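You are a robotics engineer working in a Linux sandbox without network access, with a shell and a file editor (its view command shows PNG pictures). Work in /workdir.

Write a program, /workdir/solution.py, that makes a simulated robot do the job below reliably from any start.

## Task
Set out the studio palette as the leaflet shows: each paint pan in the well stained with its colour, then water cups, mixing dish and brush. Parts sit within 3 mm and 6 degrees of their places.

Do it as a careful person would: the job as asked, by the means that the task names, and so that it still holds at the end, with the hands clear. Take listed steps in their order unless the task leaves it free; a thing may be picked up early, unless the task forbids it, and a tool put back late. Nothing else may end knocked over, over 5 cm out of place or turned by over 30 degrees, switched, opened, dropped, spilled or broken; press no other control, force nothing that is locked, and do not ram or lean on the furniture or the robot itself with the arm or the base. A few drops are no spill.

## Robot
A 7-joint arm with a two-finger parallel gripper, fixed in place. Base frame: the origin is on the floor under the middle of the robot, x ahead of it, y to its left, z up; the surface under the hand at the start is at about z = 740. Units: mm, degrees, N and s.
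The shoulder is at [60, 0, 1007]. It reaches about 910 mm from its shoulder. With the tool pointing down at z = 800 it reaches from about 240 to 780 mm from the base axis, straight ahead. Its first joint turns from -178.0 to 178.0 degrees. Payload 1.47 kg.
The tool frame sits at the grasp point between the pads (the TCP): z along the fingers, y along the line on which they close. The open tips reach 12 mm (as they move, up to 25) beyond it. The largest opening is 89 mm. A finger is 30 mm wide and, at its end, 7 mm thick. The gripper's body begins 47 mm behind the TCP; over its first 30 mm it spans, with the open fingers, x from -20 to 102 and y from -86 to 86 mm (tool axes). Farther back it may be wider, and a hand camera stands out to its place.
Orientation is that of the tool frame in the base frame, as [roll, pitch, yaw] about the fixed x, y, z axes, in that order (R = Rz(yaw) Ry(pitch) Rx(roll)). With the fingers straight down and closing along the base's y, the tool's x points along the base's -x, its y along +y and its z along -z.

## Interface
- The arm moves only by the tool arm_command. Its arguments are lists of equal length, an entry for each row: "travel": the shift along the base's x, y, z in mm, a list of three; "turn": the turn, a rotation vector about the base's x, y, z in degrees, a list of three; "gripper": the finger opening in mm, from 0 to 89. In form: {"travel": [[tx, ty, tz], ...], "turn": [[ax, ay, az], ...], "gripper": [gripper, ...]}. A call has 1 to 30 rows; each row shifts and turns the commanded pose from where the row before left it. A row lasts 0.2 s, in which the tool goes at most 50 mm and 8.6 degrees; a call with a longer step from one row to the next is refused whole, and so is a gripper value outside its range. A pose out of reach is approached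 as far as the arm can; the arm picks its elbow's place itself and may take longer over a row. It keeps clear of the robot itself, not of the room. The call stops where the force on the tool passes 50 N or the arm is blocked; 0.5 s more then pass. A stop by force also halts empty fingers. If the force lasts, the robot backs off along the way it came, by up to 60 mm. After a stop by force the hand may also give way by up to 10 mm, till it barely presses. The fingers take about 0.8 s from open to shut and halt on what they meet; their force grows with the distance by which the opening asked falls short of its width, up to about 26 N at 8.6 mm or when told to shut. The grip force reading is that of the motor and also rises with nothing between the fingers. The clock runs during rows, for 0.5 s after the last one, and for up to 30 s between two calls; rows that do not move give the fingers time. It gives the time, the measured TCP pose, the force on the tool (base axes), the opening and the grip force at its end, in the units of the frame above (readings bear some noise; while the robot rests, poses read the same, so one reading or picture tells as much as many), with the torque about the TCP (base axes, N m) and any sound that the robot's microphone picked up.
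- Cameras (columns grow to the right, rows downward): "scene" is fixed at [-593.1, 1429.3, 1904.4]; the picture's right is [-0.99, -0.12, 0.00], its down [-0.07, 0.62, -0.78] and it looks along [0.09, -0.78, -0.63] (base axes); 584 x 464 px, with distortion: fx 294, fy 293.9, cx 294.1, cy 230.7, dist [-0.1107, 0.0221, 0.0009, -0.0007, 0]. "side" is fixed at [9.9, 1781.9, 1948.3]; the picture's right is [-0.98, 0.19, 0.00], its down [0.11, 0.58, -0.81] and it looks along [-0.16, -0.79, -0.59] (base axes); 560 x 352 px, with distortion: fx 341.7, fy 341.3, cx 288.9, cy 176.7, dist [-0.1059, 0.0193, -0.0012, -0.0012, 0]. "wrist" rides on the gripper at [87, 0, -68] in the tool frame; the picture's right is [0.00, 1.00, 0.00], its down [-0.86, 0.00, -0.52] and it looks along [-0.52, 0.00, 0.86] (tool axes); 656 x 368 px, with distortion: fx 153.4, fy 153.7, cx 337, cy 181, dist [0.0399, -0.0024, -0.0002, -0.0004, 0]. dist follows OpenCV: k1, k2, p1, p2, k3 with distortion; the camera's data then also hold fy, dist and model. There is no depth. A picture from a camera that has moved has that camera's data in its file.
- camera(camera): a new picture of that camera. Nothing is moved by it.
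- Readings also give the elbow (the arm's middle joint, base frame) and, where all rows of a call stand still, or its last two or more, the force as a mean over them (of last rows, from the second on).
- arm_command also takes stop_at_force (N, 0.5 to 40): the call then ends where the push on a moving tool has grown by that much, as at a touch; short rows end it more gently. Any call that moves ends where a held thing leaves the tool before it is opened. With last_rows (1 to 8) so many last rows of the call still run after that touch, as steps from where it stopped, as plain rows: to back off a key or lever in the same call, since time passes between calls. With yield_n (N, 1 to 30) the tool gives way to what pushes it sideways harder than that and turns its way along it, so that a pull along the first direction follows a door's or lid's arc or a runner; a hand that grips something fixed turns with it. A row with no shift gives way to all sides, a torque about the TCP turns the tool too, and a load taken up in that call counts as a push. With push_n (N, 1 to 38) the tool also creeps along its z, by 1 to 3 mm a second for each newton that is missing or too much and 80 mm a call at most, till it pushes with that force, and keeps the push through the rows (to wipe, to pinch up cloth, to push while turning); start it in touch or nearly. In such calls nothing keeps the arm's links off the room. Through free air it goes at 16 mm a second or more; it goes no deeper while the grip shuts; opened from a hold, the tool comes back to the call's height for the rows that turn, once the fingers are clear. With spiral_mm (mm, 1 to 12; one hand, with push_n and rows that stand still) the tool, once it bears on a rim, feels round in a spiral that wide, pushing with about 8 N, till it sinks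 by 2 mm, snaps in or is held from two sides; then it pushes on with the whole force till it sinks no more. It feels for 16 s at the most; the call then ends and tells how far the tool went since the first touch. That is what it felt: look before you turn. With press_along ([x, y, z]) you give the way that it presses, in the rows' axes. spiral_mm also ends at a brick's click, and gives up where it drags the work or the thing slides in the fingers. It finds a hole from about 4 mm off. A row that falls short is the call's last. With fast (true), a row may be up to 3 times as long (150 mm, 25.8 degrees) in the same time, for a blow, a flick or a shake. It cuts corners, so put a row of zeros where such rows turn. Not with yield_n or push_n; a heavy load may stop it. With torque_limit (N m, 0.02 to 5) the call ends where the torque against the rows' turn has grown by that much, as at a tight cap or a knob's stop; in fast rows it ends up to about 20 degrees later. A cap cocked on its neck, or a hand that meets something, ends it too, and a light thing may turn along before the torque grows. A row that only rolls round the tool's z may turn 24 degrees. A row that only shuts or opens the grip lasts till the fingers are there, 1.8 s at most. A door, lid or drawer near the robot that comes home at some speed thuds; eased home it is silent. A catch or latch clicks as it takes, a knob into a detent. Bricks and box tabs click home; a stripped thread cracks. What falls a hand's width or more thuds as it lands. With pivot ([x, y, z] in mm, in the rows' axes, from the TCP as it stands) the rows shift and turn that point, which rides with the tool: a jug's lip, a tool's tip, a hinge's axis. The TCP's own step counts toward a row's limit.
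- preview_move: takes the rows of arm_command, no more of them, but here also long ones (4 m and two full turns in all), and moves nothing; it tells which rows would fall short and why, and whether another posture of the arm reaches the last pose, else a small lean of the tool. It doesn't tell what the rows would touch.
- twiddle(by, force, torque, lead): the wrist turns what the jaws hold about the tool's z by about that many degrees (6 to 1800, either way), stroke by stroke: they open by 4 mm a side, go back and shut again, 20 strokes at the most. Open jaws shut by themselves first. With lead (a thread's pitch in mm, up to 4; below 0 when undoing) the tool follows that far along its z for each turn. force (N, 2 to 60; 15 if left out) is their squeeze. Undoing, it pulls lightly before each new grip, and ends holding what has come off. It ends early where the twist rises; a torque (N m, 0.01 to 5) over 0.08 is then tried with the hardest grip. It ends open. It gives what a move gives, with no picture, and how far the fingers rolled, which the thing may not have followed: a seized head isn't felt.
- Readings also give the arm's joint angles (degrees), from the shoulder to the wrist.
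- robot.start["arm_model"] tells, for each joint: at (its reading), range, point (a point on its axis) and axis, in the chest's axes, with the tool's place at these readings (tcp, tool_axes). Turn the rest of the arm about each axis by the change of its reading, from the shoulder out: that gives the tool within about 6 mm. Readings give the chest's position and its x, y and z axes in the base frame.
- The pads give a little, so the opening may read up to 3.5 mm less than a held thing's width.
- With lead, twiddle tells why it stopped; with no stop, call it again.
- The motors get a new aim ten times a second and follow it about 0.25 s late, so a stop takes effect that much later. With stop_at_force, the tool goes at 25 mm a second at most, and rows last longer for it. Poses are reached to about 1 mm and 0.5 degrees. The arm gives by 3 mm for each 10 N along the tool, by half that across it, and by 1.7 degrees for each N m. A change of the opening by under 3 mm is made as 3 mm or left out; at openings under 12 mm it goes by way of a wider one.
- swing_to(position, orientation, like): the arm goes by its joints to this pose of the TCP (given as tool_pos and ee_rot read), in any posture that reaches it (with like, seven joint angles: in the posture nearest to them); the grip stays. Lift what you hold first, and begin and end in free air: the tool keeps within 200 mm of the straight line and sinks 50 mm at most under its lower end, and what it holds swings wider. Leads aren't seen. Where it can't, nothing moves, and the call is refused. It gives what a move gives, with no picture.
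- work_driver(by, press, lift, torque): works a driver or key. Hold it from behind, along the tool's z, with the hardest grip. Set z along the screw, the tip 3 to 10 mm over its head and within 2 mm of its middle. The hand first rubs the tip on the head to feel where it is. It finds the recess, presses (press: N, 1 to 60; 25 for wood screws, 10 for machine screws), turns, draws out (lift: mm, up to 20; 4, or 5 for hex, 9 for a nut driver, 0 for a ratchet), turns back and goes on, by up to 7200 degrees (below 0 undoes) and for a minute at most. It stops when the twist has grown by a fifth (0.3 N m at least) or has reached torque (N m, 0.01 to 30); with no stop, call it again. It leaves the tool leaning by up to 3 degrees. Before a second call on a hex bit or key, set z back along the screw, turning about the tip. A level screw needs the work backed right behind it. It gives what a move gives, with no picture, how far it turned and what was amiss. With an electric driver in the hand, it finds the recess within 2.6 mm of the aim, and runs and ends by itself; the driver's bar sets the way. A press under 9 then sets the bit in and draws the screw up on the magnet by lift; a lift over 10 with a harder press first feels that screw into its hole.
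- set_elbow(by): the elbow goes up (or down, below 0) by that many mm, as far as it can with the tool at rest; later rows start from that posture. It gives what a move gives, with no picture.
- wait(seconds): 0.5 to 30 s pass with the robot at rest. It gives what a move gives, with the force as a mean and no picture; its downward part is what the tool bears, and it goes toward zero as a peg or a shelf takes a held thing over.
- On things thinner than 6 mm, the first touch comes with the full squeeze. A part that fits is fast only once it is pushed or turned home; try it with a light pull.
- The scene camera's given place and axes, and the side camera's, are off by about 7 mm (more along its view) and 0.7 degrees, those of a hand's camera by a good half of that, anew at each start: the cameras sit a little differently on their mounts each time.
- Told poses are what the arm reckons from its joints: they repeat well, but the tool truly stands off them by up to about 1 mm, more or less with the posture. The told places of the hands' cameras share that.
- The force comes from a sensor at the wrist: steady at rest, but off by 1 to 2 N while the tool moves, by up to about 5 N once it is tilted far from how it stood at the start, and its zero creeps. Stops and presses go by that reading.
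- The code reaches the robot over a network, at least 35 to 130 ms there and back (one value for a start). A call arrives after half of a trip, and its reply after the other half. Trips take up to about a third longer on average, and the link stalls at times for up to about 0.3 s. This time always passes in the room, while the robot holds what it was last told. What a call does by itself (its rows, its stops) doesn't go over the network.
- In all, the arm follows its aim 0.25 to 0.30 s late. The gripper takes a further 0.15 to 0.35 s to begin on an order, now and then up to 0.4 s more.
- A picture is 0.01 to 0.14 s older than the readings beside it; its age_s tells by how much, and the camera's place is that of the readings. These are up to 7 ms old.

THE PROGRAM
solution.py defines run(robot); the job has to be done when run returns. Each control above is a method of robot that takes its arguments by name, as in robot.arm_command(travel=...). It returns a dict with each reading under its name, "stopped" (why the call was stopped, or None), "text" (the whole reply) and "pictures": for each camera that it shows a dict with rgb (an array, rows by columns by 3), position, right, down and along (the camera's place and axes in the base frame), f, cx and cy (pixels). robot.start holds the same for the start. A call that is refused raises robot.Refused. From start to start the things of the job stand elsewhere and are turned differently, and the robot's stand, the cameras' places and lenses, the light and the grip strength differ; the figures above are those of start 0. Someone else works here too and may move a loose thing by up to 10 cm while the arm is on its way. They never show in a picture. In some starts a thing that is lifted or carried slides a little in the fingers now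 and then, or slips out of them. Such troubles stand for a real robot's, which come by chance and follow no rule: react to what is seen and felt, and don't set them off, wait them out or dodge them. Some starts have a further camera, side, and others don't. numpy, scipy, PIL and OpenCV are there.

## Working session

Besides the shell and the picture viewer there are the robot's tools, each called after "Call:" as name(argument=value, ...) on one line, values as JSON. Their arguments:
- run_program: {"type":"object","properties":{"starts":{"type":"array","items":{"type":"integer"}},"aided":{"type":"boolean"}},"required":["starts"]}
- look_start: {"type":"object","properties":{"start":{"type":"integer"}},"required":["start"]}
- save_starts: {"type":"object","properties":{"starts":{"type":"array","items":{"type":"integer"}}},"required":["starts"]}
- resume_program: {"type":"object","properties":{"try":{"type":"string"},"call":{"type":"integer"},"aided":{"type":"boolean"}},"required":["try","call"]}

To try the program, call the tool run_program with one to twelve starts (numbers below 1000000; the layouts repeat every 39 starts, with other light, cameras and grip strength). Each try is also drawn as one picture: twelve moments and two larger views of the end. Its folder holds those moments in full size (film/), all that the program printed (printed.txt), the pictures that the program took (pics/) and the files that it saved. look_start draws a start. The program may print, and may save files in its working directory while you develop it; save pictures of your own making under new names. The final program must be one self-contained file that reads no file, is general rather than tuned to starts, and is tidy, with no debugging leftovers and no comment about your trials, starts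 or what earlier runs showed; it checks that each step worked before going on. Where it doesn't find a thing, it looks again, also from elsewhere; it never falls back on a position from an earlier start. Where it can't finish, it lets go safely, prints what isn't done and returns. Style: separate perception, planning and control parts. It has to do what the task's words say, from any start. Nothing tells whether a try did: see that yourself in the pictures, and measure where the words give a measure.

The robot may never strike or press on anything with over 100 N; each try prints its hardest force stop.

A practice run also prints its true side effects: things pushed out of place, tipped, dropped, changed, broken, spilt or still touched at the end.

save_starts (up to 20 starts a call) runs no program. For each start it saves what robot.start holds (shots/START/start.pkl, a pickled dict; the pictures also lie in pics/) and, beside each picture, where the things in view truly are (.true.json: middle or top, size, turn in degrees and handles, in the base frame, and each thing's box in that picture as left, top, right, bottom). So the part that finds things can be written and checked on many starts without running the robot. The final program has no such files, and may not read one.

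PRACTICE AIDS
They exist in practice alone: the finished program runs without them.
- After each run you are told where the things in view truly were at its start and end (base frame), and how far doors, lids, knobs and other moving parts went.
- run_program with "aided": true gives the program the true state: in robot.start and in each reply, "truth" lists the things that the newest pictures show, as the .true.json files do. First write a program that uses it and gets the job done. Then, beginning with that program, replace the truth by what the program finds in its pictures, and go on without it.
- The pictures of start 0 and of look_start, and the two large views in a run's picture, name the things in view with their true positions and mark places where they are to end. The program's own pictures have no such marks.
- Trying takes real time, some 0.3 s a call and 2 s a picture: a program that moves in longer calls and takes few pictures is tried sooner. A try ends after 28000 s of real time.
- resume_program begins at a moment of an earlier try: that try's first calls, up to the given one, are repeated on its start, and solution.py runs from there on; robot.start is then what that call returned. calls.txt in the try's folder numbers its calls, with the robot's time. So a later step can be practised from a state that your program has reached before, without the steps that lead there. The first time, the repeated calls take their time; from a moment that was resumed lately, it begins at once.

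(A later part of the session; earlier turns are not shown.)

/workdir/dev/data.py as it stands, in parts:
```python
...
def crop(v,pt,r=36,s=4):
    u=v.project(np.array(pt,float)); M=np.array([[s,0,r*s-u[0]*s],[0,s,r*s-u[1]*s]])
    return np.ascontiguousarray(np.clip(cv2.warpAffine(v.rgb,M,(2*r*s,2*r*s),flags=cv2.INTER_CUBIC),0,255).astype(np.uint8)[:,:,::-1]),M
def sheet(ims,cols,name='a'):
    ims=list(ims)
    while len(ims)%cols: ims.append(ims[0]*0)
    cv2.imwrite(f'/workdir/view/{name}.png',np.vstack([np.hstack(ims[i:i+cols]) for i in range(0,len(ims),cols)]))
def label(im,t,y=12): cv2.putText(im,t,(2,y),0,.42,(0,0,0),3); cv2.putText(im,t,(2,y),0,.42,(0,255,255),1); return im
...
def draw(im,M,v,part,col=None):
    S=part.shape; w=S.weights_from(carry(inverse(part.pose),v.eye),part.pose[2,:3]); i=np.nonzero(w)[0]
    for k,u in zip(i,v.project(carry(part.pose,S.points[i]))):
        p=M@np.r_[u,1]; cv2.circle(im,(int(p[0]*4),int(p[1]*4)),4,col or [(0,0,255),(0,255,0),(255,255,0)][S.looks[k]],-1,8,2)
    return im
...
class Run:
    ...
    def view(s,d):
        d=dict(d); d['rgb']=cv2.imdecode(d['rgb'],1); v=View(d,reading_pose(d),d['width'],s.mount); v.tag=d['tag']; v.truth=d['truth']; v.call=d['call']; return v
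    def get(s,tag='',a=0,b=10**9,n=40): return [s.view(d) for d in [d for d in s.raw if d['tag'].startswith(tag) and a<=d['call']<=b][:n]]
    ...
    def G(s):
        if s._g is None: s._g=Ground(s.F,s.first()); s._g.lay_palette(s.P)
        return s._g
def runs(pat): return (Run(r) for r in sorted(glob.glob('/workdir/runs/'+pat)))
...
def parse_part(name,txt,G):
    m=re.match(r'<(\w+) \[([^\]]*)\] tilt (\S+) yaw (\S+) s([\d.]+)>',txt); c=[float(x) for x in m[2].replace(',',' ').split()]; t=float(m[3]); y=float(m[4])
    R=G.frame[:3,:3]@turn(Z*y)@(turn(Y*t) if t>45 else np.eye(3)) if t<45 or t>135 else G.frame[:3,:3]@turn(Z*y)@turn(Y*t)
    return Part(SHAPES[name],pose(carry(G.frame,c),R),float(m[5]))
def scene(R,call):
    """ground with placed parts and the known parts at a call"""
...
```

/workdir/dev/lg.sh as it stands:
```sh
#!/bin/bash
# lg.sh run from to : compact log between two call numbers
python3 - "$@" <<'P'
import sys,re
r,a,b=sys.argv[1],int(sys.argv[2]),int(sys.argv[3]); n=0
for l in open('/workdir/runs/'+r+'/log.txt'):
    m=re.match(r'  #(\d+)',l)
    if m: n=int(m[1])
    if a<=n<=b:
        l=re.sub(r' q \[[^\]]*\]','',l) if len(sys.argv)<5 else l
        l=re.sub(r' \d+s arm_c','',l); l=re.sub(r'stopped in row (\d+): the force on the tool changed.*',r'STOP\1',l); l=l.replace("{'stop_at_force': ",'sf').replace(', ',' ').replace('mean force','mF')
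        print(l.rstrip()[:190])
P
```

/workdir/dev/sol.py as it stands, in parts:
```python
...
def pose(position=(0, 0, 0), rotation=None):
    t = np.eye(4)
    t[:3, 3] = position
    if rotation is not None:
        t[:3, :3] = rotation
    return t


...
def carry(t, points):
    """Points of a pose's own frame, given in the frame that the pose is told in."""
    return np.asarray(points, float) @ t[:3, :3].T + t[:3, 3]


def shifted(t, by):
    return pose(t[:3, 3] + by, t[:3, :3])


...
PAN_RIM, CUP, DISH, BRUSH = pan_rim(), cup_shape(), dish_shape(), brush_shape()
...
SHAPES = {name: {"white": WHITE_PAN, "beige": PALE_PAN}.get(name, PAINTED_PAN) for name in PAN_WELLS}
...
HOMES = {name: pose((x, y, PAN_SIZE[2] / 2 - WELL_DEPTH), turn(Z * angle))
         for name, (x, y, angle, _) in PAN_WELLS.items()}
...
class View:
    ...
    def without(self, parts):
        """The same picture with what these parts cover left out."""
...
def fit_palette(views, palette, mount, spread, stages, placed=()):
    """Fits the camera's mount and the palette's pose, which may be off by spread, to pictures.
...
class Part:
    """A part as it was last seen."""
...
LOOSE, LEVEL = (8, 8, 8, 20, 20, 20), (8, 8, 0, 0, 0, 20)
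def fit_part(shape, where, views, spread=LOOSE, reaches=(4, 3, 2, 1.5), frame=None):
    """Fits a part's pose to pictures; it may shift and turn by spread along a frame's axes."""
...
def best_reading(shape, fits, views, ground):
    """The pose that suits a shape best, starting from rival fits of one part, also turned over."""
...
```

```bash
cd /workdir/dev; export OMP_NUM_THREADS=1; cat > t43.py <<'E'
from data import *
import sys
for R in runs(sys.argv[1]):
    out=[]; seen=set()
    for d in R.raw:
        if d['tag'].startswith('put_home') and d['tag'] not in seen:
            seen.add(d['tag']); n=d['tag'].split(':')[1]; G,parts,placed=scene(R,d['call']-1); v=R.view(d); H=pose(HOMES[n][:3,3]*(1,1,0))
            v=v.without([Part(SHAPES[n],shifted(G.palette@HOMES[n],Z*15))]); row=[]
            for sp in ([2,2,0,0,0,.5],[2,2,1,0,0,.5],[2,2,1,.3,.3,.5]):
                P,sh=fit_palette([v],G.palette,v.mount,[0]*6+sp,((4, 0), (2.5, 0), (2, 0)),placed); o=(P@H)[:3,3]-(R.F@H)[:3,3]; row.append([*(o@v.tool[:3,:3])[:2],*o[:3],sh])
            out.append(row)
    o=np.array(out)[:14]
    print(R.name,*['| tool %s sd %s z %.1f sh %.2f %.2f'%(o[:,k,:2].mean(0).round(1),o[:,k,2:4].std(0).round(2),o[:,k,4].mean(),o[:,k,5].mean(),o[:,k,5].min()) for k in (0,2)],'maxdiff %.1f %.1f'%(np.abs(o[:,0,:2]-o[:,2,:2]).max(),np.abs(o[:,1,:2]-o[:,2,:2]).max()),flush=True)
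E
python3 t43.py '019_*' > o1.txt & python3 t43.py '017_*' > o2.txt; wait; cat o1.txt o2.txt
```

```text
019_start36 | tool [-0.1  0.1] sd [0.27 0.32] z 0.0 sh 0.88 0.79 | tool [-0.2 -0.1] sd [0.35 0.22] z -0.0 sh 0.91 0.81 maxdiff 0.9 0.1
019_start38 | tool [0.1 0.4] sd [0.33 0.42] z 0.0 sh 0.85 0.64 | tool [0.2 0.2] sd [0.25 0.26] z 0.2 sh 0.90 0.82 maxdiff 1.6 0.2
019_start40 | tool [-0.2  0.5] sd [0.56 0.62] z 0.0 sh 0.89 0.77 | tool [-0.3  0.3] sd [0.64 0.41] z -0.2 sh 0.91 0.77 maxdiff 1.0 0.3
019_start50 | tool [-0.1  0.2] sd [0.17 0.14] z 0.0 sh 0.88 0.80 | tool [-0.   0.1] sd [0.12 0.14] z 0.0 sh 0.89 0.79 maxdiff 0.2 0.1
019_start54 | tool [-0.1  0.4] sd [0.46 0.32] z 0.0 sh 0.91 0.80 | tool [-0.1  0.3] sd [0.47 0.3 ] z -0.2 sh 0.92 0.82 maxdiff 0.5 0.1
019_start56 | tool [-0.2 -0. ] sd [0.33 0.32] z 0.0 sh 0.87 0.80 | tool [-0.1 -0.3] sd [0.29 0.21] z 0.2 sh 0.92 0.84 maxdiff 1.1 0.6
019_start58 | tool [-0.   0.4] sd [0.29 0.73] z 0.0 sh 0.80 0.58 | tool [0. 0.] sd [0.27 0.28] z 0.1 sh 0.89 0.80 maxdiff 1.9 0.4
019_start71 | tool [0.1 0.2] sd [0.52 0.29] z 0.0 sh 0.88 0.71 | tool [0.2 0.1] sd [0.31 0.17] z 0.3 sh 0.92 0.83 maxdiff 0.9 0.1
017_start27 | tool [0.1 0.5] sd [0.35 0.31] z 0.0 sh 0.77 0.60 | tool [0.2 0.5] sd [0.28 0.3 ] z 0.2 sh 0.79 0.58 maxdiff 0.4 0.2
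017_start28 | tool [-0.1  0.1] sd [0.29 0.22] z 0.0 sh 0.88 0.82 | tool [-0.1  0. ] sd [0.22 0.18] z 0.1 sh 0.90 0.83 maxdiff 0.5 0.2
017_start29 | tool [0.  0.1] sd [0.21 0.16] z 0.0 sh 0.91 0.80 | tool [0.1 0.1] sd [0.14 0.16] z -0.0 sh 0.93 0.85 maxdiff 0.6 0.1
017_start30 | tool [0.1 0.3] sd [0.39 0.32] z 0.0 sh 0.87 0.79 | tool [0.1 0.1] sd [0.33 0.28] z 0.2 sh 0.91 0.85 maxdiff 0.9 0.3
017_start31 | tool [0.1 0.4] sd [0.39 0.38] z 0.0 sh 0.90 0.74 | tool [0.2 0.3] sd [0.22 0.29] z 0.0 sh 0.92 0.83 maxdiff 1.1 0.1
017_start33 | tool [-0.2  0.8] sd [0.76 0.72] z 0.0 sh 0.87 0.68 | tool [-0.1  0.5] sd [0.64 0.61] z 0.2 sh 0.92 0.85 maxdiff 1.1 0.3
017_start34 | tool [-0.   0.1] sd [0.29 0.22] z 0.0 sh 0.89 0.82 | tool [-0.1  0. ] sd [0.24 0.16] z -0.1 sh 0.92 0.83 maxdiff 0.7 0.2
017_start35 | tool [-0.1 -0. ] sd [0.27 0.51] z 0.0 sh 0.86 0.68 | tool [ 0.  -0.2] sd [0.27 0.19] z 0.2 sh 0.91 0.82 maxdiff 1.1 0.2
```

```bash
cd /workdir/dev; f() { ./lg.sh $1 $2 $3 | grep -v "off \|lay_palette\|^=" | cut -c1-165; echo -------; }; f 019_start40 684 700 | grep -v "^  #"; f 019_start50 252 262 | grep -v "^  #";  f 019_start50 375 384 | grep -v "^  #"; f 019_start50 590 680 | grep -v "^  #\|palette_near\|sits_right True"; f 019_start58 756 780 | grep -v "shot"
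```

```text
<<<< look V held [-0.1  0.  -0. ] p-0.0 | firm 0.45 slid 0.58 [-1.2  0.1 -1.8] p1.9
<<<< palette_nearby [[436.2 334.1 764.2] 0.74] [-0.12 -0.41  0.    0.    0.    0.08]
<<<< lower 0.64
<<< put_home None
<<<< palette_nearby [[436.0 333.4 764.2] 0.78] [ 0.18 -1.05  0.    0.    0.    0.04]
<<<< sits_right False brush [<brush [-0.8 -114.1 10.9] tilt 90 yaw -0 s0.65>] [2.4 0.  0.2]
<<< is_home False
<< bring_home False
>> bring_home [brush] #691 1657s
<<< clear_the_way False
>>> seek [brush <brush [0.9 -114.7 11.5] tilt 90 yaw 90 s0.00>] #691 1657s
>>>> look_closely [brush <brush [0.9 -114.7 11.5] tilt 90 yaw 90 s0.00>] #691 1657s
<<<<< confirmed <brush [1.2 -116.2 7.7] tilt 90 yaw 90 s0.65> best <brush [1.2 -116.2 7.7] tilt 90 yaw 90 s0.65>
<<<< look_closely [<brush [1.2 -116.2 7.7] tilt 90 yaw 90 s0.65> [V V]]
<<< seek [<brush [1.2 -116.2 7.7] tilt 90 yaw 90 s0.65> [V V]]
<<<< palette_nearby [[436.3 334.0 764.2] 0.77] [-0.2   0.67  0.    0.    0.   -0.14]
<<<< palette_nearby [[436.8 333.7 764.2] 0.76] [ 0.42  0.79  0.    0.    0.   -0.1 ]
<<<< sits_right True brush [<brush [0.5 -115.6 10.9] tilt 90 yaw -0 s0.69> <brush [0.5 -115.9 10.4] tilt 91 yaw -95 s0.71>] [1.  0.5 1. ]
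<<< is_home True
<< bring_home True
< set_out None
> doubtful [] #697 1665s
-------
<<<< lower 0.03
<<< put_home None
<<<< palette_nearby [[434.9 406.6 764.0] 0.84] [ 0.04  0.25  0.    0.    0.   -0.02]
<<<< sits_right False white [<pan [-122.3 23.3 1.0] tilt 0 yaw 89 s0.19>] [0.4 0.  1. ]
<<< is_home False
<< bring_home False
>> bring_home [white] #256 724s
<<< clear_the_way False
>>> seek [white <pan [-122.1 23.6 1.0] tilt 0 yaw 90 s0.00>] #256 724s
>>>> look_closely [white <pan [-122.1 23.6 1.0] tilt 0 yaw 90 s0.00>] #256 724s
<<<<< confirmed <pan [-122.2 23.7 1.0] tilt 0 yaw 90 s0.41> best <pan [-122.2 23.7 1.0] tilt 0 yaw 90 s0.41>
<<<< look_closely [<pan [-122.2 23.7 1.0] tilt 0 yaw 90 s0.41> [V V]]
<<< seek [<pan [-122.2 23.7 1.0] tilt 0 yaw 90 s0.41> [V V]]
<<<< palette_nearby [[434.8 406.3 764.0] 0.87] [ 0.22 -0.03  0.    0.    0.    0.07]
<<<< palette_nearby [[435.0 406.7 764.0] 0.86] [ 0.09  0.45  0.    0.    0.   -0.04]
<<<< sits_right True white [<pan [-122.3 23.5 1.0] tilt 0 yaw 90 s0.41> <pan [-122.3 23.0 0.5] tilt 2 yaw 90 s0.41>] [0.3 0.5 2.5]
<<< is_home True
<< bring_home True
< set_out None
> set_out [beige] #262 735s
>> bring_home [beige] #262 735s
<<< clear_the_way False
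>>> seek [beige <pan [-266.7 -54.6 -5.0] tilt 0 yaw 171 s0.41>] #262 735s
>>>> look_closely [beige <pan [-266.7 -54.6 -5.0] tilt 0 yaw 171 s0.41>] #262 735s
-------
<<< put_home None
<<<< palette_nearby [[435.2 406.3 764.0] 0.94] [ 0.45  0.29  0.    0.    0.   -0.06]
<<<< sits_right False yellow [<pan [-91.9 -72.2 1.0] tilt 0 yaw 0 s0.24>] [0.2 0.  0.4]
<<< is_home False
<< bring_home False
>> bring_home [yellow] #378 973s
<<< clear_the_way False
>>> seek [yellow <pan [-91.8 -71.8 1.1] tilt 0 yaw -0 s0.00>] #378 973s
>>>> look_closely [yellow <pan [-91.8 -71.8 1.1] tilt 0 yaw -0 s0.00>] #378 973s
<<<<< confirmed <pan [-91.8 -71.9 1.0] tilt 0 yaw -0 s0.40> best <pan [-91.8 -71.9 1.0] tilt 0 yaw -0 s0.40>
<<<< look_closely [<pan [-91.8 -71.9 1.0] tilt 0 yaw -0 s0.40> [V V]]
<<< seek [<pan [-91.8 -71.9 1.0] tilt 0 yaw -0 s0.40> [V V]]
<<<< palette_nearby [[434.8 406.0 764.0] 0.97] [ 0.39 -0.23  0.    0.    0.    0.  ]
<<<< palette_nearby [[434.7 406.2 764.0] 0.83] [ 0.14 -0.14  0.    0.    0.   -0.02]
<<<< sits_right True yellow [<pan [-92.0 -71.7 1.0] tilt 0 yaw 0 s0.40> <pan [-91.9 -71.3 1.6] tilt 2 yaw 0 s0.41>] [0.7 0.6 1.9]
<<< is_home True
<< bring_home True
< set_out None
> set_out [gold] #384 981s
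>> bring_home [gold] #384 981s
<<< clear_the_way False
>>> seek [gold <pan [247.1 -124.5 -5.0] tilt 0 yaw 152 s0.42>] #384 981s
>>>> look_closely [gold <pan [247.1 -124.5 -5.0] tilt 0 yaw 152 s0.42>] #384 981s
-------
<<<< candidates [<cup [314.1 150.7 4.0] tilt 0 yaw 45 s0.28>]
>>>> look_closely [first cup <cup [314.1 150.7 4.0] tilt 0 yaw 45 s0.28>] #590 1329s
<<<<< confirmed None best <cup [314.0 151.1 4.0] tilt 0 yaw 45 s0.25>
<<<<< candidates [<cup [315.6 150.0 6.0] tilt 90 yaw 94 s0.23>]
<<<<< confirmed None best <cup [314.4 149.9 6.0] tilt 90 yaw -92 s0.18>
<<<< look_closely [None [V V V V V]]
<<< seek [None [V V V V V]]
>>> survey [] #605 1352s
<<<< candidates [<dish [-264.5 54.9 2.0] tilt 0 yaw 184 s0.58>]
<<<< candidates [<brush [1.0 142.8 2.4] tilt 90 yaw 89 s0.54>]
<<<< candidates [<cup [314.7 150.9 4.0] tilt 0 yaw 45 s0.35> <cup [245.0 118.9 4.0] tilt 0 yaw 45 s0.29> <cup [415.0 152.5 -2.2] tilt 74 yaw -10 s0.23> <cup [14.9 12
>>>> look_closely [first cup <cup [245.1 119.1 4.0] tilt 0 yaw 45 s0.44>] #650 1447s
<<<<< confirmed <cup [245.1 119.0 4.0] tilt 0 yaw 45 s0.44> best <cup [245.1 119.0 4.0] tilt 0 yaw 45 s0.44>
<<<< look_closely [<cup [245.1 119.0 4.0] tilt 0 yaw 45 s0.44> [V V]]
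>>>> look_closely [second cup <cup [314.7 150.9 4.0] tilt 0 yaw 45 s0.35>] #656 1480s
<<<<< confirmed <cup [314.0 151.4 4.0] tilt 0 yaw 45 s0.28> best <cup [314.0 151.4 4.0] tilt 0 yaw 45 s0.28>
<<<< look_closely [<cup [314.0 151.4 4.0] tilt 0 yaw 45 s0.28> [V V]]
<<< survey None
>>> seek [first cup <cup [245.1 119.0 4.0] tilt 0 yaw 45 s0.44>] #662 1487s
>>>> look_closely [first cup <cup [245.1 119.0 4.0] tilt 0 yaw 45 s0.44>] #662 1487s
<<<<< confirmed <cup [245.4 119.1 4.0] tilt 0 yaw 45 s0.42> best <cup [245.4 119.1 4.0] tilt 0 yaw 45 s0.42>
<<<< look_closely [<cup [245.4 119.1 4.0] tilt 0 yaw 45 s0.42> [V V]]
<<< seek [<cup [245.4 119.1 4.0] tilt 0 yaw 45 s0.42> [V V]]
<<< is_home False
>>> pick [first cup <cup [245.4 119.1 4.0] tilt 0 yaw 45 s0.42> [V V]] #668 1494s
>>>> take [<cup [245.4 118.7 4.0] tilt 0 yaw 45 s0.42> [0.0 0.0 26.6] 38.00] #671 1499s
<<<< take None [-0.8 0.0 26.2]
<<< pick <plan 0.6 w38+9 tz[0.0 0.0 -1.0] home>
>>> put_home [first cup <plan 0.6 w38+9 tz[0.0 0.0 -1.0] home>] #675 1506s
<<<< look V held [0.1 0.  0. ] p0.0 | firm 0.34 slid 0.34 [-0.1  0.   0.4] p0.9
-------
  #758 14  [425.8 252.0 837.5] [-179.9 0.1 -15.4] F [0.1 -0.1 0.3] w 88.8 0.0
<<<<< confirmed <dish [-222.8 -15.0 2.0] tilt 0 yaw 181 s0.67> best <dish [-222.8 -15.0 2.0] tilt 0 yaw 181 s0.67>
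<<<< look_closely [<dish [-222.8 -15.0 2.0] tilt 0 yaw 181 s0.67> [V V]]
<<< seek [<dish [-222.8 -15.0 2.0] tilt 0 yaw 181 s0.67> [V V]]
<<< is_home False
>>> pick [mixing dish <dish [-222.8 -15.0 2.0] tilt 0 yaw 181 s0.67> [V V]] #759 1789s
  #761 3  [428.6 253.1 829.3] [-179.8 -0.2 1.7] F [0.1 0.0 0.6] w 16.1 0.1
>>>> take [<dish [-222.8 -15.0 2.0] tilt 0 yaw 181 s0.68> [0.0 0.0 29.5] 7.00] #762 1791s
  #763 1  [428.1 253.1 822.9] [-179.9 -0.2 1.8] F [-0.1 0.0 0.0] w 16.1 0.1
  #764 8 sf4} [428.6 253.0 795.5] [-179.8 -0.2 1.7] F [0.6 0.0 0.9] w 16.1 0.0
  #765 1  [428.6 253.0 795.0] [-179.8 -0.2 1.8] F [0.1 -0.1 0.5] w 8.1 20.6 mF: [0.06 -0.09 0.63]
  #766 3  [428.3 253.4 816.0] [-179.8 -0.2 1.7] F [0.1 0.0 0.0] w 0.0 16.4 stopped in row 3: the held thing left the tool; the commanded pose is now the measured one
!!!! take TROUBLE the part is not in the fingers
!!! pick TROUBLE the part is not in the fingers
!! bring_home TROUBLE the part is not in the fingers
>> free_the_hand [mixing dish] #766 1800s
  #767 1  [428.3 253.5 816.0] [-179.8 -0.2 1.8] F [0.0 0.0 0.1] w 16.1 0.0 mF: [0.01 -0.03 0.23]
  #768 3  [428.9 253.2 828.4] [-179.8 -0.3 1.7] F [-0.2 -0.1 0.1] w 16.1 0.1
  #769 1  [427.9 253.5 850.0] [-179.8 -0.3 1.8] F [-0.3 -0.2 0.5] w 16.1 0.1
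<< free_the_hand None
>> bring_home [mixing dish] #769 1803s
<<< clear_the_way False
>>> seek [mixing dish <dish [-223.1 -15.3 2.0] tilt 0 yaw 181 s0.00>] #769 1803s
>>>> look_closely [mixing dish <dish [-223.1 -15.3 2.0] tilt 0 yaw 181 s0.00>] #769 1803s
  #771 3  [425.6 254.5 836.9] [-179.9 -0.2 -15.1] F [0.2 0.0 0.2] w 88.8 0.0
  #774 14  [428.6 252.1 837.6] [-179.9 -0.1 84.8] F [0.1 -0.2 0.2] w 88.8 0.1
<<<<< confirmed <dish [-220.6 -13.9 2.0] tilt 0 yaw 182 s0.68> best <dish [-220.6 -13.9 2.0] tilt 0 yaw 182 s0.68>
<<<< look_closely [<dish [-220.6 -13.9 2.0] tilt 0 yaw 182 s0.68> [V V]]
<<< seek [<dish [-220.6 -13.9 2.0] tilt 0 yaw 182 s0.68> [V V]]
<<< is_home False
>>> pick [mixing dish <dish [-220.6 -13.9 2.0] tilt 0 yaw 182 s0.68> [V V]] #775 1809s
  #777 14  [429.6 252.0 828.9] [-179.8 -0.2 2.0] F [0.0 -0.1 0.4] w 16.1 0.2
>>>> take [<dish [-220.5 -13.9 2.0] tilt 0 yaw 182 s0.68> [0.0 0.0 29.5] 7.00] #778 1814s
  #779 1  [429.3 250.9 822.9] [-179.8 -0.2 2.1] F [-0.3 -0.2 0.2] w 16.1 0.0
  #780 8 sf4} [429.5 251.0 794.8] [-179.8 -0.2 2.1] F [-0.2 -0.3 0.2] w 16.1 0.0
-------
```

```bash
cd /workdir/dev; export OMP_NUM_THREADS=1; for r in ../runs/01[679]*; do echo -n "${r##*/}: "; grep -h "confirmed .* best <cup" $r/log.txt | sed 's/.*confirmed \(None\)\?.*best <cup \[\([^]]*\)\] tilt \([0-9]*\).* s\([0-9.]*\)>.*/\1\4\/\3/' | tr '\n' ' '; echo; done; cat > v4.py <<'E'
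from data import *
R=Run('019_start50'); G=R.G; ims=[]
for a,b,c in ((575,604,(314,151,4)),(650,662,(245,119,4))):
    vs=R.get('seek',a,b)[:8]; p=Part(CUP,pose(carry(G.frame,c)))
    for v in vs[:8 if a==575 else 4]:
        f=fit_part(CUP,p.pose,[v],LEVEL); im,M=crop(v,p.centre,50,3); ims.append(label(im,'%d %.2f'%(v.call,f.score)))
sheet(ims,4)
E
python3 v4.py
```

```text
016_start17: 0.52/0 0.54/0 0.51/0 None0.27/0 None0.29/0 None0.24/0 None0.28/0 None0.17/104 None0.18/112 None0.17/99 None0.15/42 None0.17/112 None0.15/42 None0.24/0 None0.28/0 None0.10/97 0.52/0 None0.27/0 None0.27/0 None0.03/90 None0.14/72 None0.20/90 None0.17/90 None0.10/90 None0.16/86 0.56/0 0.54/0 0.51/0 0.55/0 0.54/0 0.56/0 0.53/0 0.54/0 0.53/0 0.55/0 0.39/0 
016_start18: 0.46/25 0.55/0 0.47/25 0.56/0 
016_start20: 0.56/0 0.36/90 0.56/0 0.35/90 0.35/90 0.47/0 
016_start21: 0.49/0 None0.14/66 None0.16/108 None0.14/107 None0.12/115 None0.27/82 None0.06/145 0.46/0 0.57/0 0.43/0 0.57/0 
016_start23: 0.41/25 0.43/0 0.46/26 0.41/0 0.46/25 0.42/0 
016_start24: 0.32/90 0.48/0 0.37/90 0.46/0 0.46/0 
016_start25: 0.60/0 0.53/0 0.62/0 0.52/0 
016_start26: 0.45/0 0.50/0 0.45/0 0.46/0 
017_start27: 0.47/0 0.51/0 0.46/0 0.47/1 0.51/0 0.39/0 0.51/0 0.44/0 
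017_start28: 0.50/0 0.47/0 0.56/0 0.50/0 0.47/0 
017_start29: 0.54/0 0.42/90 0.53/0 0.44/90 None0.28/90 None0.31/90 0.29/90 0.41/6 0.42/4 
017_start30: 0.53/0 0.53/0 0.55/0 0.47/0 
017_start31: 0.57/0 0.55/0 0.56/0 0.54/0 
017_start33: 0.57/0 0.56/0 0.53/0 0.53/0 
017_start34: 0.62/0 0.57/0 0.60/0 0.57/0 
017_start35: 0.57/0 0.47/0 0.54/0 0.37/4 0.47/0 None0.07/12 None0.16/97 None0.07/58 None0.13/111 None0.19/131 None0.14/42 None0.22/44 None0.15/40 None0.22/39 None0.20/110 None0.26/67 None0.11/78 0.48/0 0.40/4 
019_start36: 0.55/0 0.59/0 0.57/0 0.55/0 
019_start38: 0.47/0 0.48/0 0.45/0 0.47/0 
019_start40: None0.02/0 0.51/0 None0.07/57 None0.09/40 None0.24/82 None0.11/90 None0.08/150 None0.16/90 0.57/0 0.50/0 0.55/0 0.49/0 
019_start50: 0.25/0 0.44/0 None0.25/0 None0.18/90 None0.26/0 None0.18/90 None0.12/90 None0.27/89 None0.08/90 None0.22/88 None0.25/0 None0.18/90 0.44/0 0.28/0 0.42/0 None0.24/0 None0.17/90 0.25/0 
019_start54: 0.58/0 0.54/0 0.53/0 0.49/0 
019_start56: 0.46/0 0.51/0 0.49/0 0.44/0 
019_start58: 0.30/90 None0.32/90 0.35/90 0.29/90 0.31/90 None0.31/90 None0.33/90 0.30/90 None0.08/0 0.47/0 0.32/90 None0.24/90 None0.27/90 0.25/90 None0.08/9 0.45/0 
019_start71: 0.55/0 0.35/0 0.54/0 0.51/0 
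```

View /workdir/view/a.png

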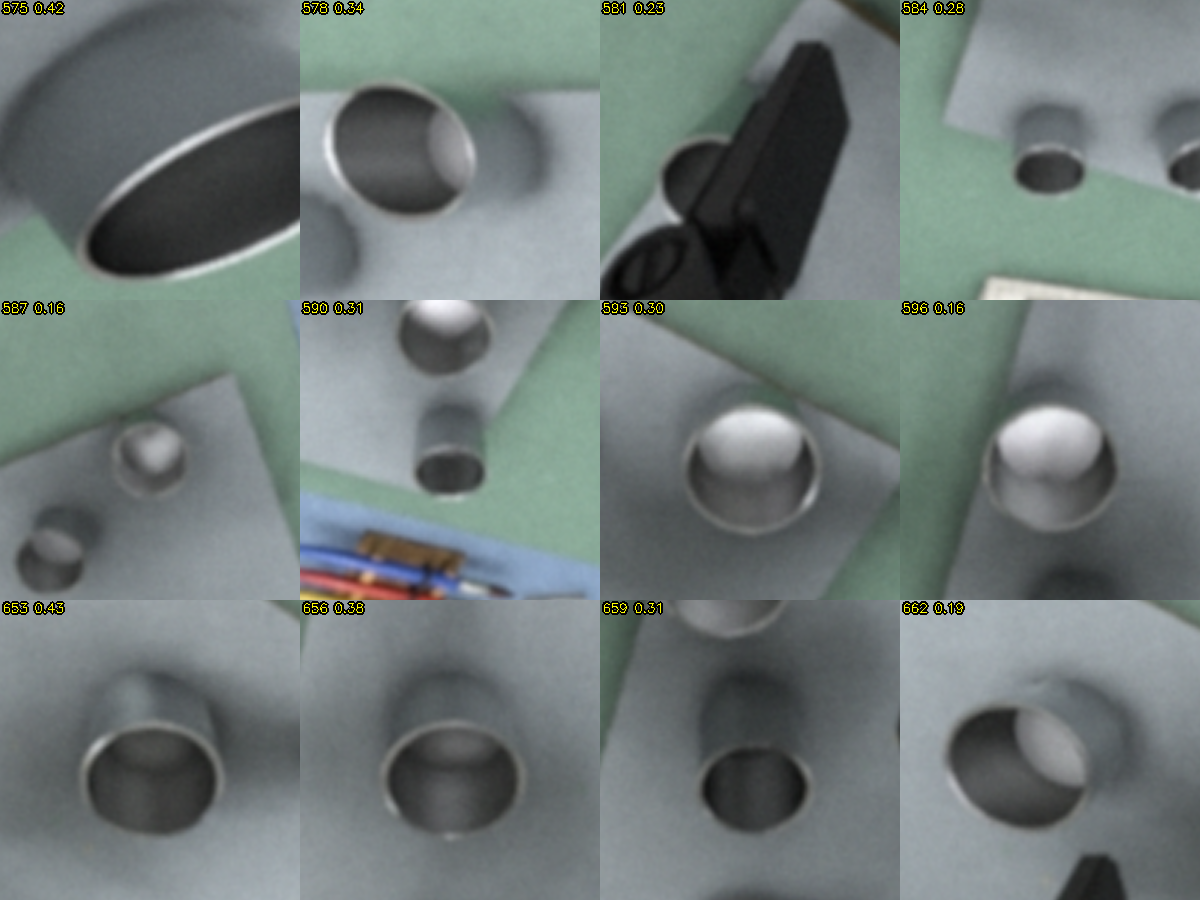

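```bash
cd /workdir/dev; export OMP_NUM_THREADS=1; ./lg.sh 019_start58 0 760 | grep "cup" | grep -v "^  #\|^=\|candidates\|seek\|< look_closely\|set_out\|bring_home\|sits\|take\|put_home" | sed 's/confirmed .* best/best/' | cut -c1-120; cat > v5.py <<'E'
from data import *
R=Run('019_start58'); G=R.G; ims=[]
txt=open(R.dir+'/log.txt').read()
ms=list(re.finditer(r'look_closely \[(\w+ cup) (<cup.*?>)\] #(\d+)',txt))
for m in ms:
    p=parse_part(m[1],m[2],G)
    if p.tilt<45 or len(ims)>=15: continue
    vs=R.get('seek',int(m[3])+1,int(m[3])+30)[:3]; f=best_reading(CUP,[p],vs,G)
    for v in vs:
        im,M=crop(v,f.centre,42,3); ims.append(label(im,'%d %.2f'%(v.call,fit_part(CUP,f.pose,[v],(.1,)*6,(1.5,)).score))); ims.append(draw(im.copy(),M,v,f))
sheet(ims[:18],6)
E
python3 v5.py
```

```text
>> look_closely [first cup <cup [228.5 213.2 -5.1] tilt 90 yaw -3 s0.37>] #72 376s
<<< best <cup [229.4 212.9 -5.2] tilt 90 yaw 1 s0.30>
>> look_closely [second cup <cup [342.2 212.8 -5.0] tilt 90 yaw -3 s0.28>] #82 424s
<<< best <cup [340.9 212.6 -5.0] tilt 90 yaw 178 s0.32>
<<< best <cup [340.9 212.6 -5.0] tilt 90 yaw 178 s0.35>
>> look_closely [first cup <cup [229.4 212.9 -5.2] tilt 90 yaw 1 s0.30>] #148 617s
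<<< best <cup [228.3 213.5 -5.1] tilt 90 yaw -2 s0.29>
>> look_closely [second cup <cup [340.9 212.6 -5.0] tilt 90 yaw 178 s0.35>] #158 652s
<<< best <cup [341.3 212.4 -5.0] tilt 90 yaw -2 s0.31>
>>>> look_closely [first cup <cup [228.3 213.5 -5.1] tilt 90 yaw -2 s0.29>] #563 1432s
<<<<< best <cup [229.3 212.3 -5.2] tilt 90 yaw 0 s0.31>
<<<<< best <cup [228.9 213.3 -5.0] tilt 90 yaw -1 s0.33>
>>>> look_closely [first cup <cup [228.8 213.1 -5.0] tilt 90 yaw -2 s0.43>] #590 1479s
<<<<< best <cup [229.4 212.8 -5.0] tilt 90 yaw -0 s0.30>
>>> pick [first cup <cup [229.4 212.8 -5.0] tilt 90 yaw 157 s0.30> [V V V]] #599 1492s
>>> set_down [first cup [491.4 -195.0 783.1]] #606 1508s
>>>> look_closely [first cup <cup [232.3 60.2 4.0] tilt 0 yaw 66 s0.00>] #612 1524s
<<<<< best <cup [231.4 56.7 4.0] tilt 0 yaw 66 s0.08>
<<<<< best <cup [230.1 52.8 4.0] tilt 0 yaw 90 s0.47>
>>> pick [first cup <cup [230.1 52.8 4.0] tilt 0 yaw 90 s0.47> [V V V V]] #624 1540s
>>>> look_closely [second cup <cup [341.3 212.4 -5.0] tilt 90 yaw -2 s0.31>] #640 1571s
<<<<< best <cup [341.1 212.7 -5.0] tilt 90 yaw -2 s0.32>
>>> pick [second cup <cup [341.1 212.7 -5.0] tilt 90 yaw 84 s0.32> [V V V]] #650 1585s
>>> set_down [second cup [505.3 -216.2 788.2]] #657 1596s
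>>>> look_closely [second cup <cup [247.3 59.8 6.0] tilt 90 yaw 44 s0.00>] #663 1607s
<<<<< best <cup [247.2 59.8 6.0] tilt 90 yaw 179 s0.24>
<<<<< best <cup [247.6 58.3 6.0] tilt 90 yaw 3 s0.27>
>>>> look_closely [second cup <cup [247.4 59.3 6.0] tilt 90 yaw 179 s0.39>] #690 1650s
<<<<< best <cup [247.6 58.7 6.0] tilt 90 yaw 182 s0.25>
>>> pick [second cup <cup [247.6 58.7 6.0] tilt 90 yaw 126 s0.25> [V V V]] #699 1664s
>>> set_down [second cup [476.7 -209.5 783.1]] #706 1679s
>>>> look_closely [second cup <cup [247.7 46.5 4.0] tilt 0 yaw 63 s0.00>] #712 1696s
<<<<< best <cup [247.0 41.6 3.7] tilt 9 yaw 63 s0.08>
<<<<< best <cup [245.7 39.2 4.0] tilt 0 yaw 90 s0.45>
>>> pick [second cup <cup [245.7 39.2 4.0] tilt 0 yaw 90 s0.45> [V V V V]] #724 1711s
```

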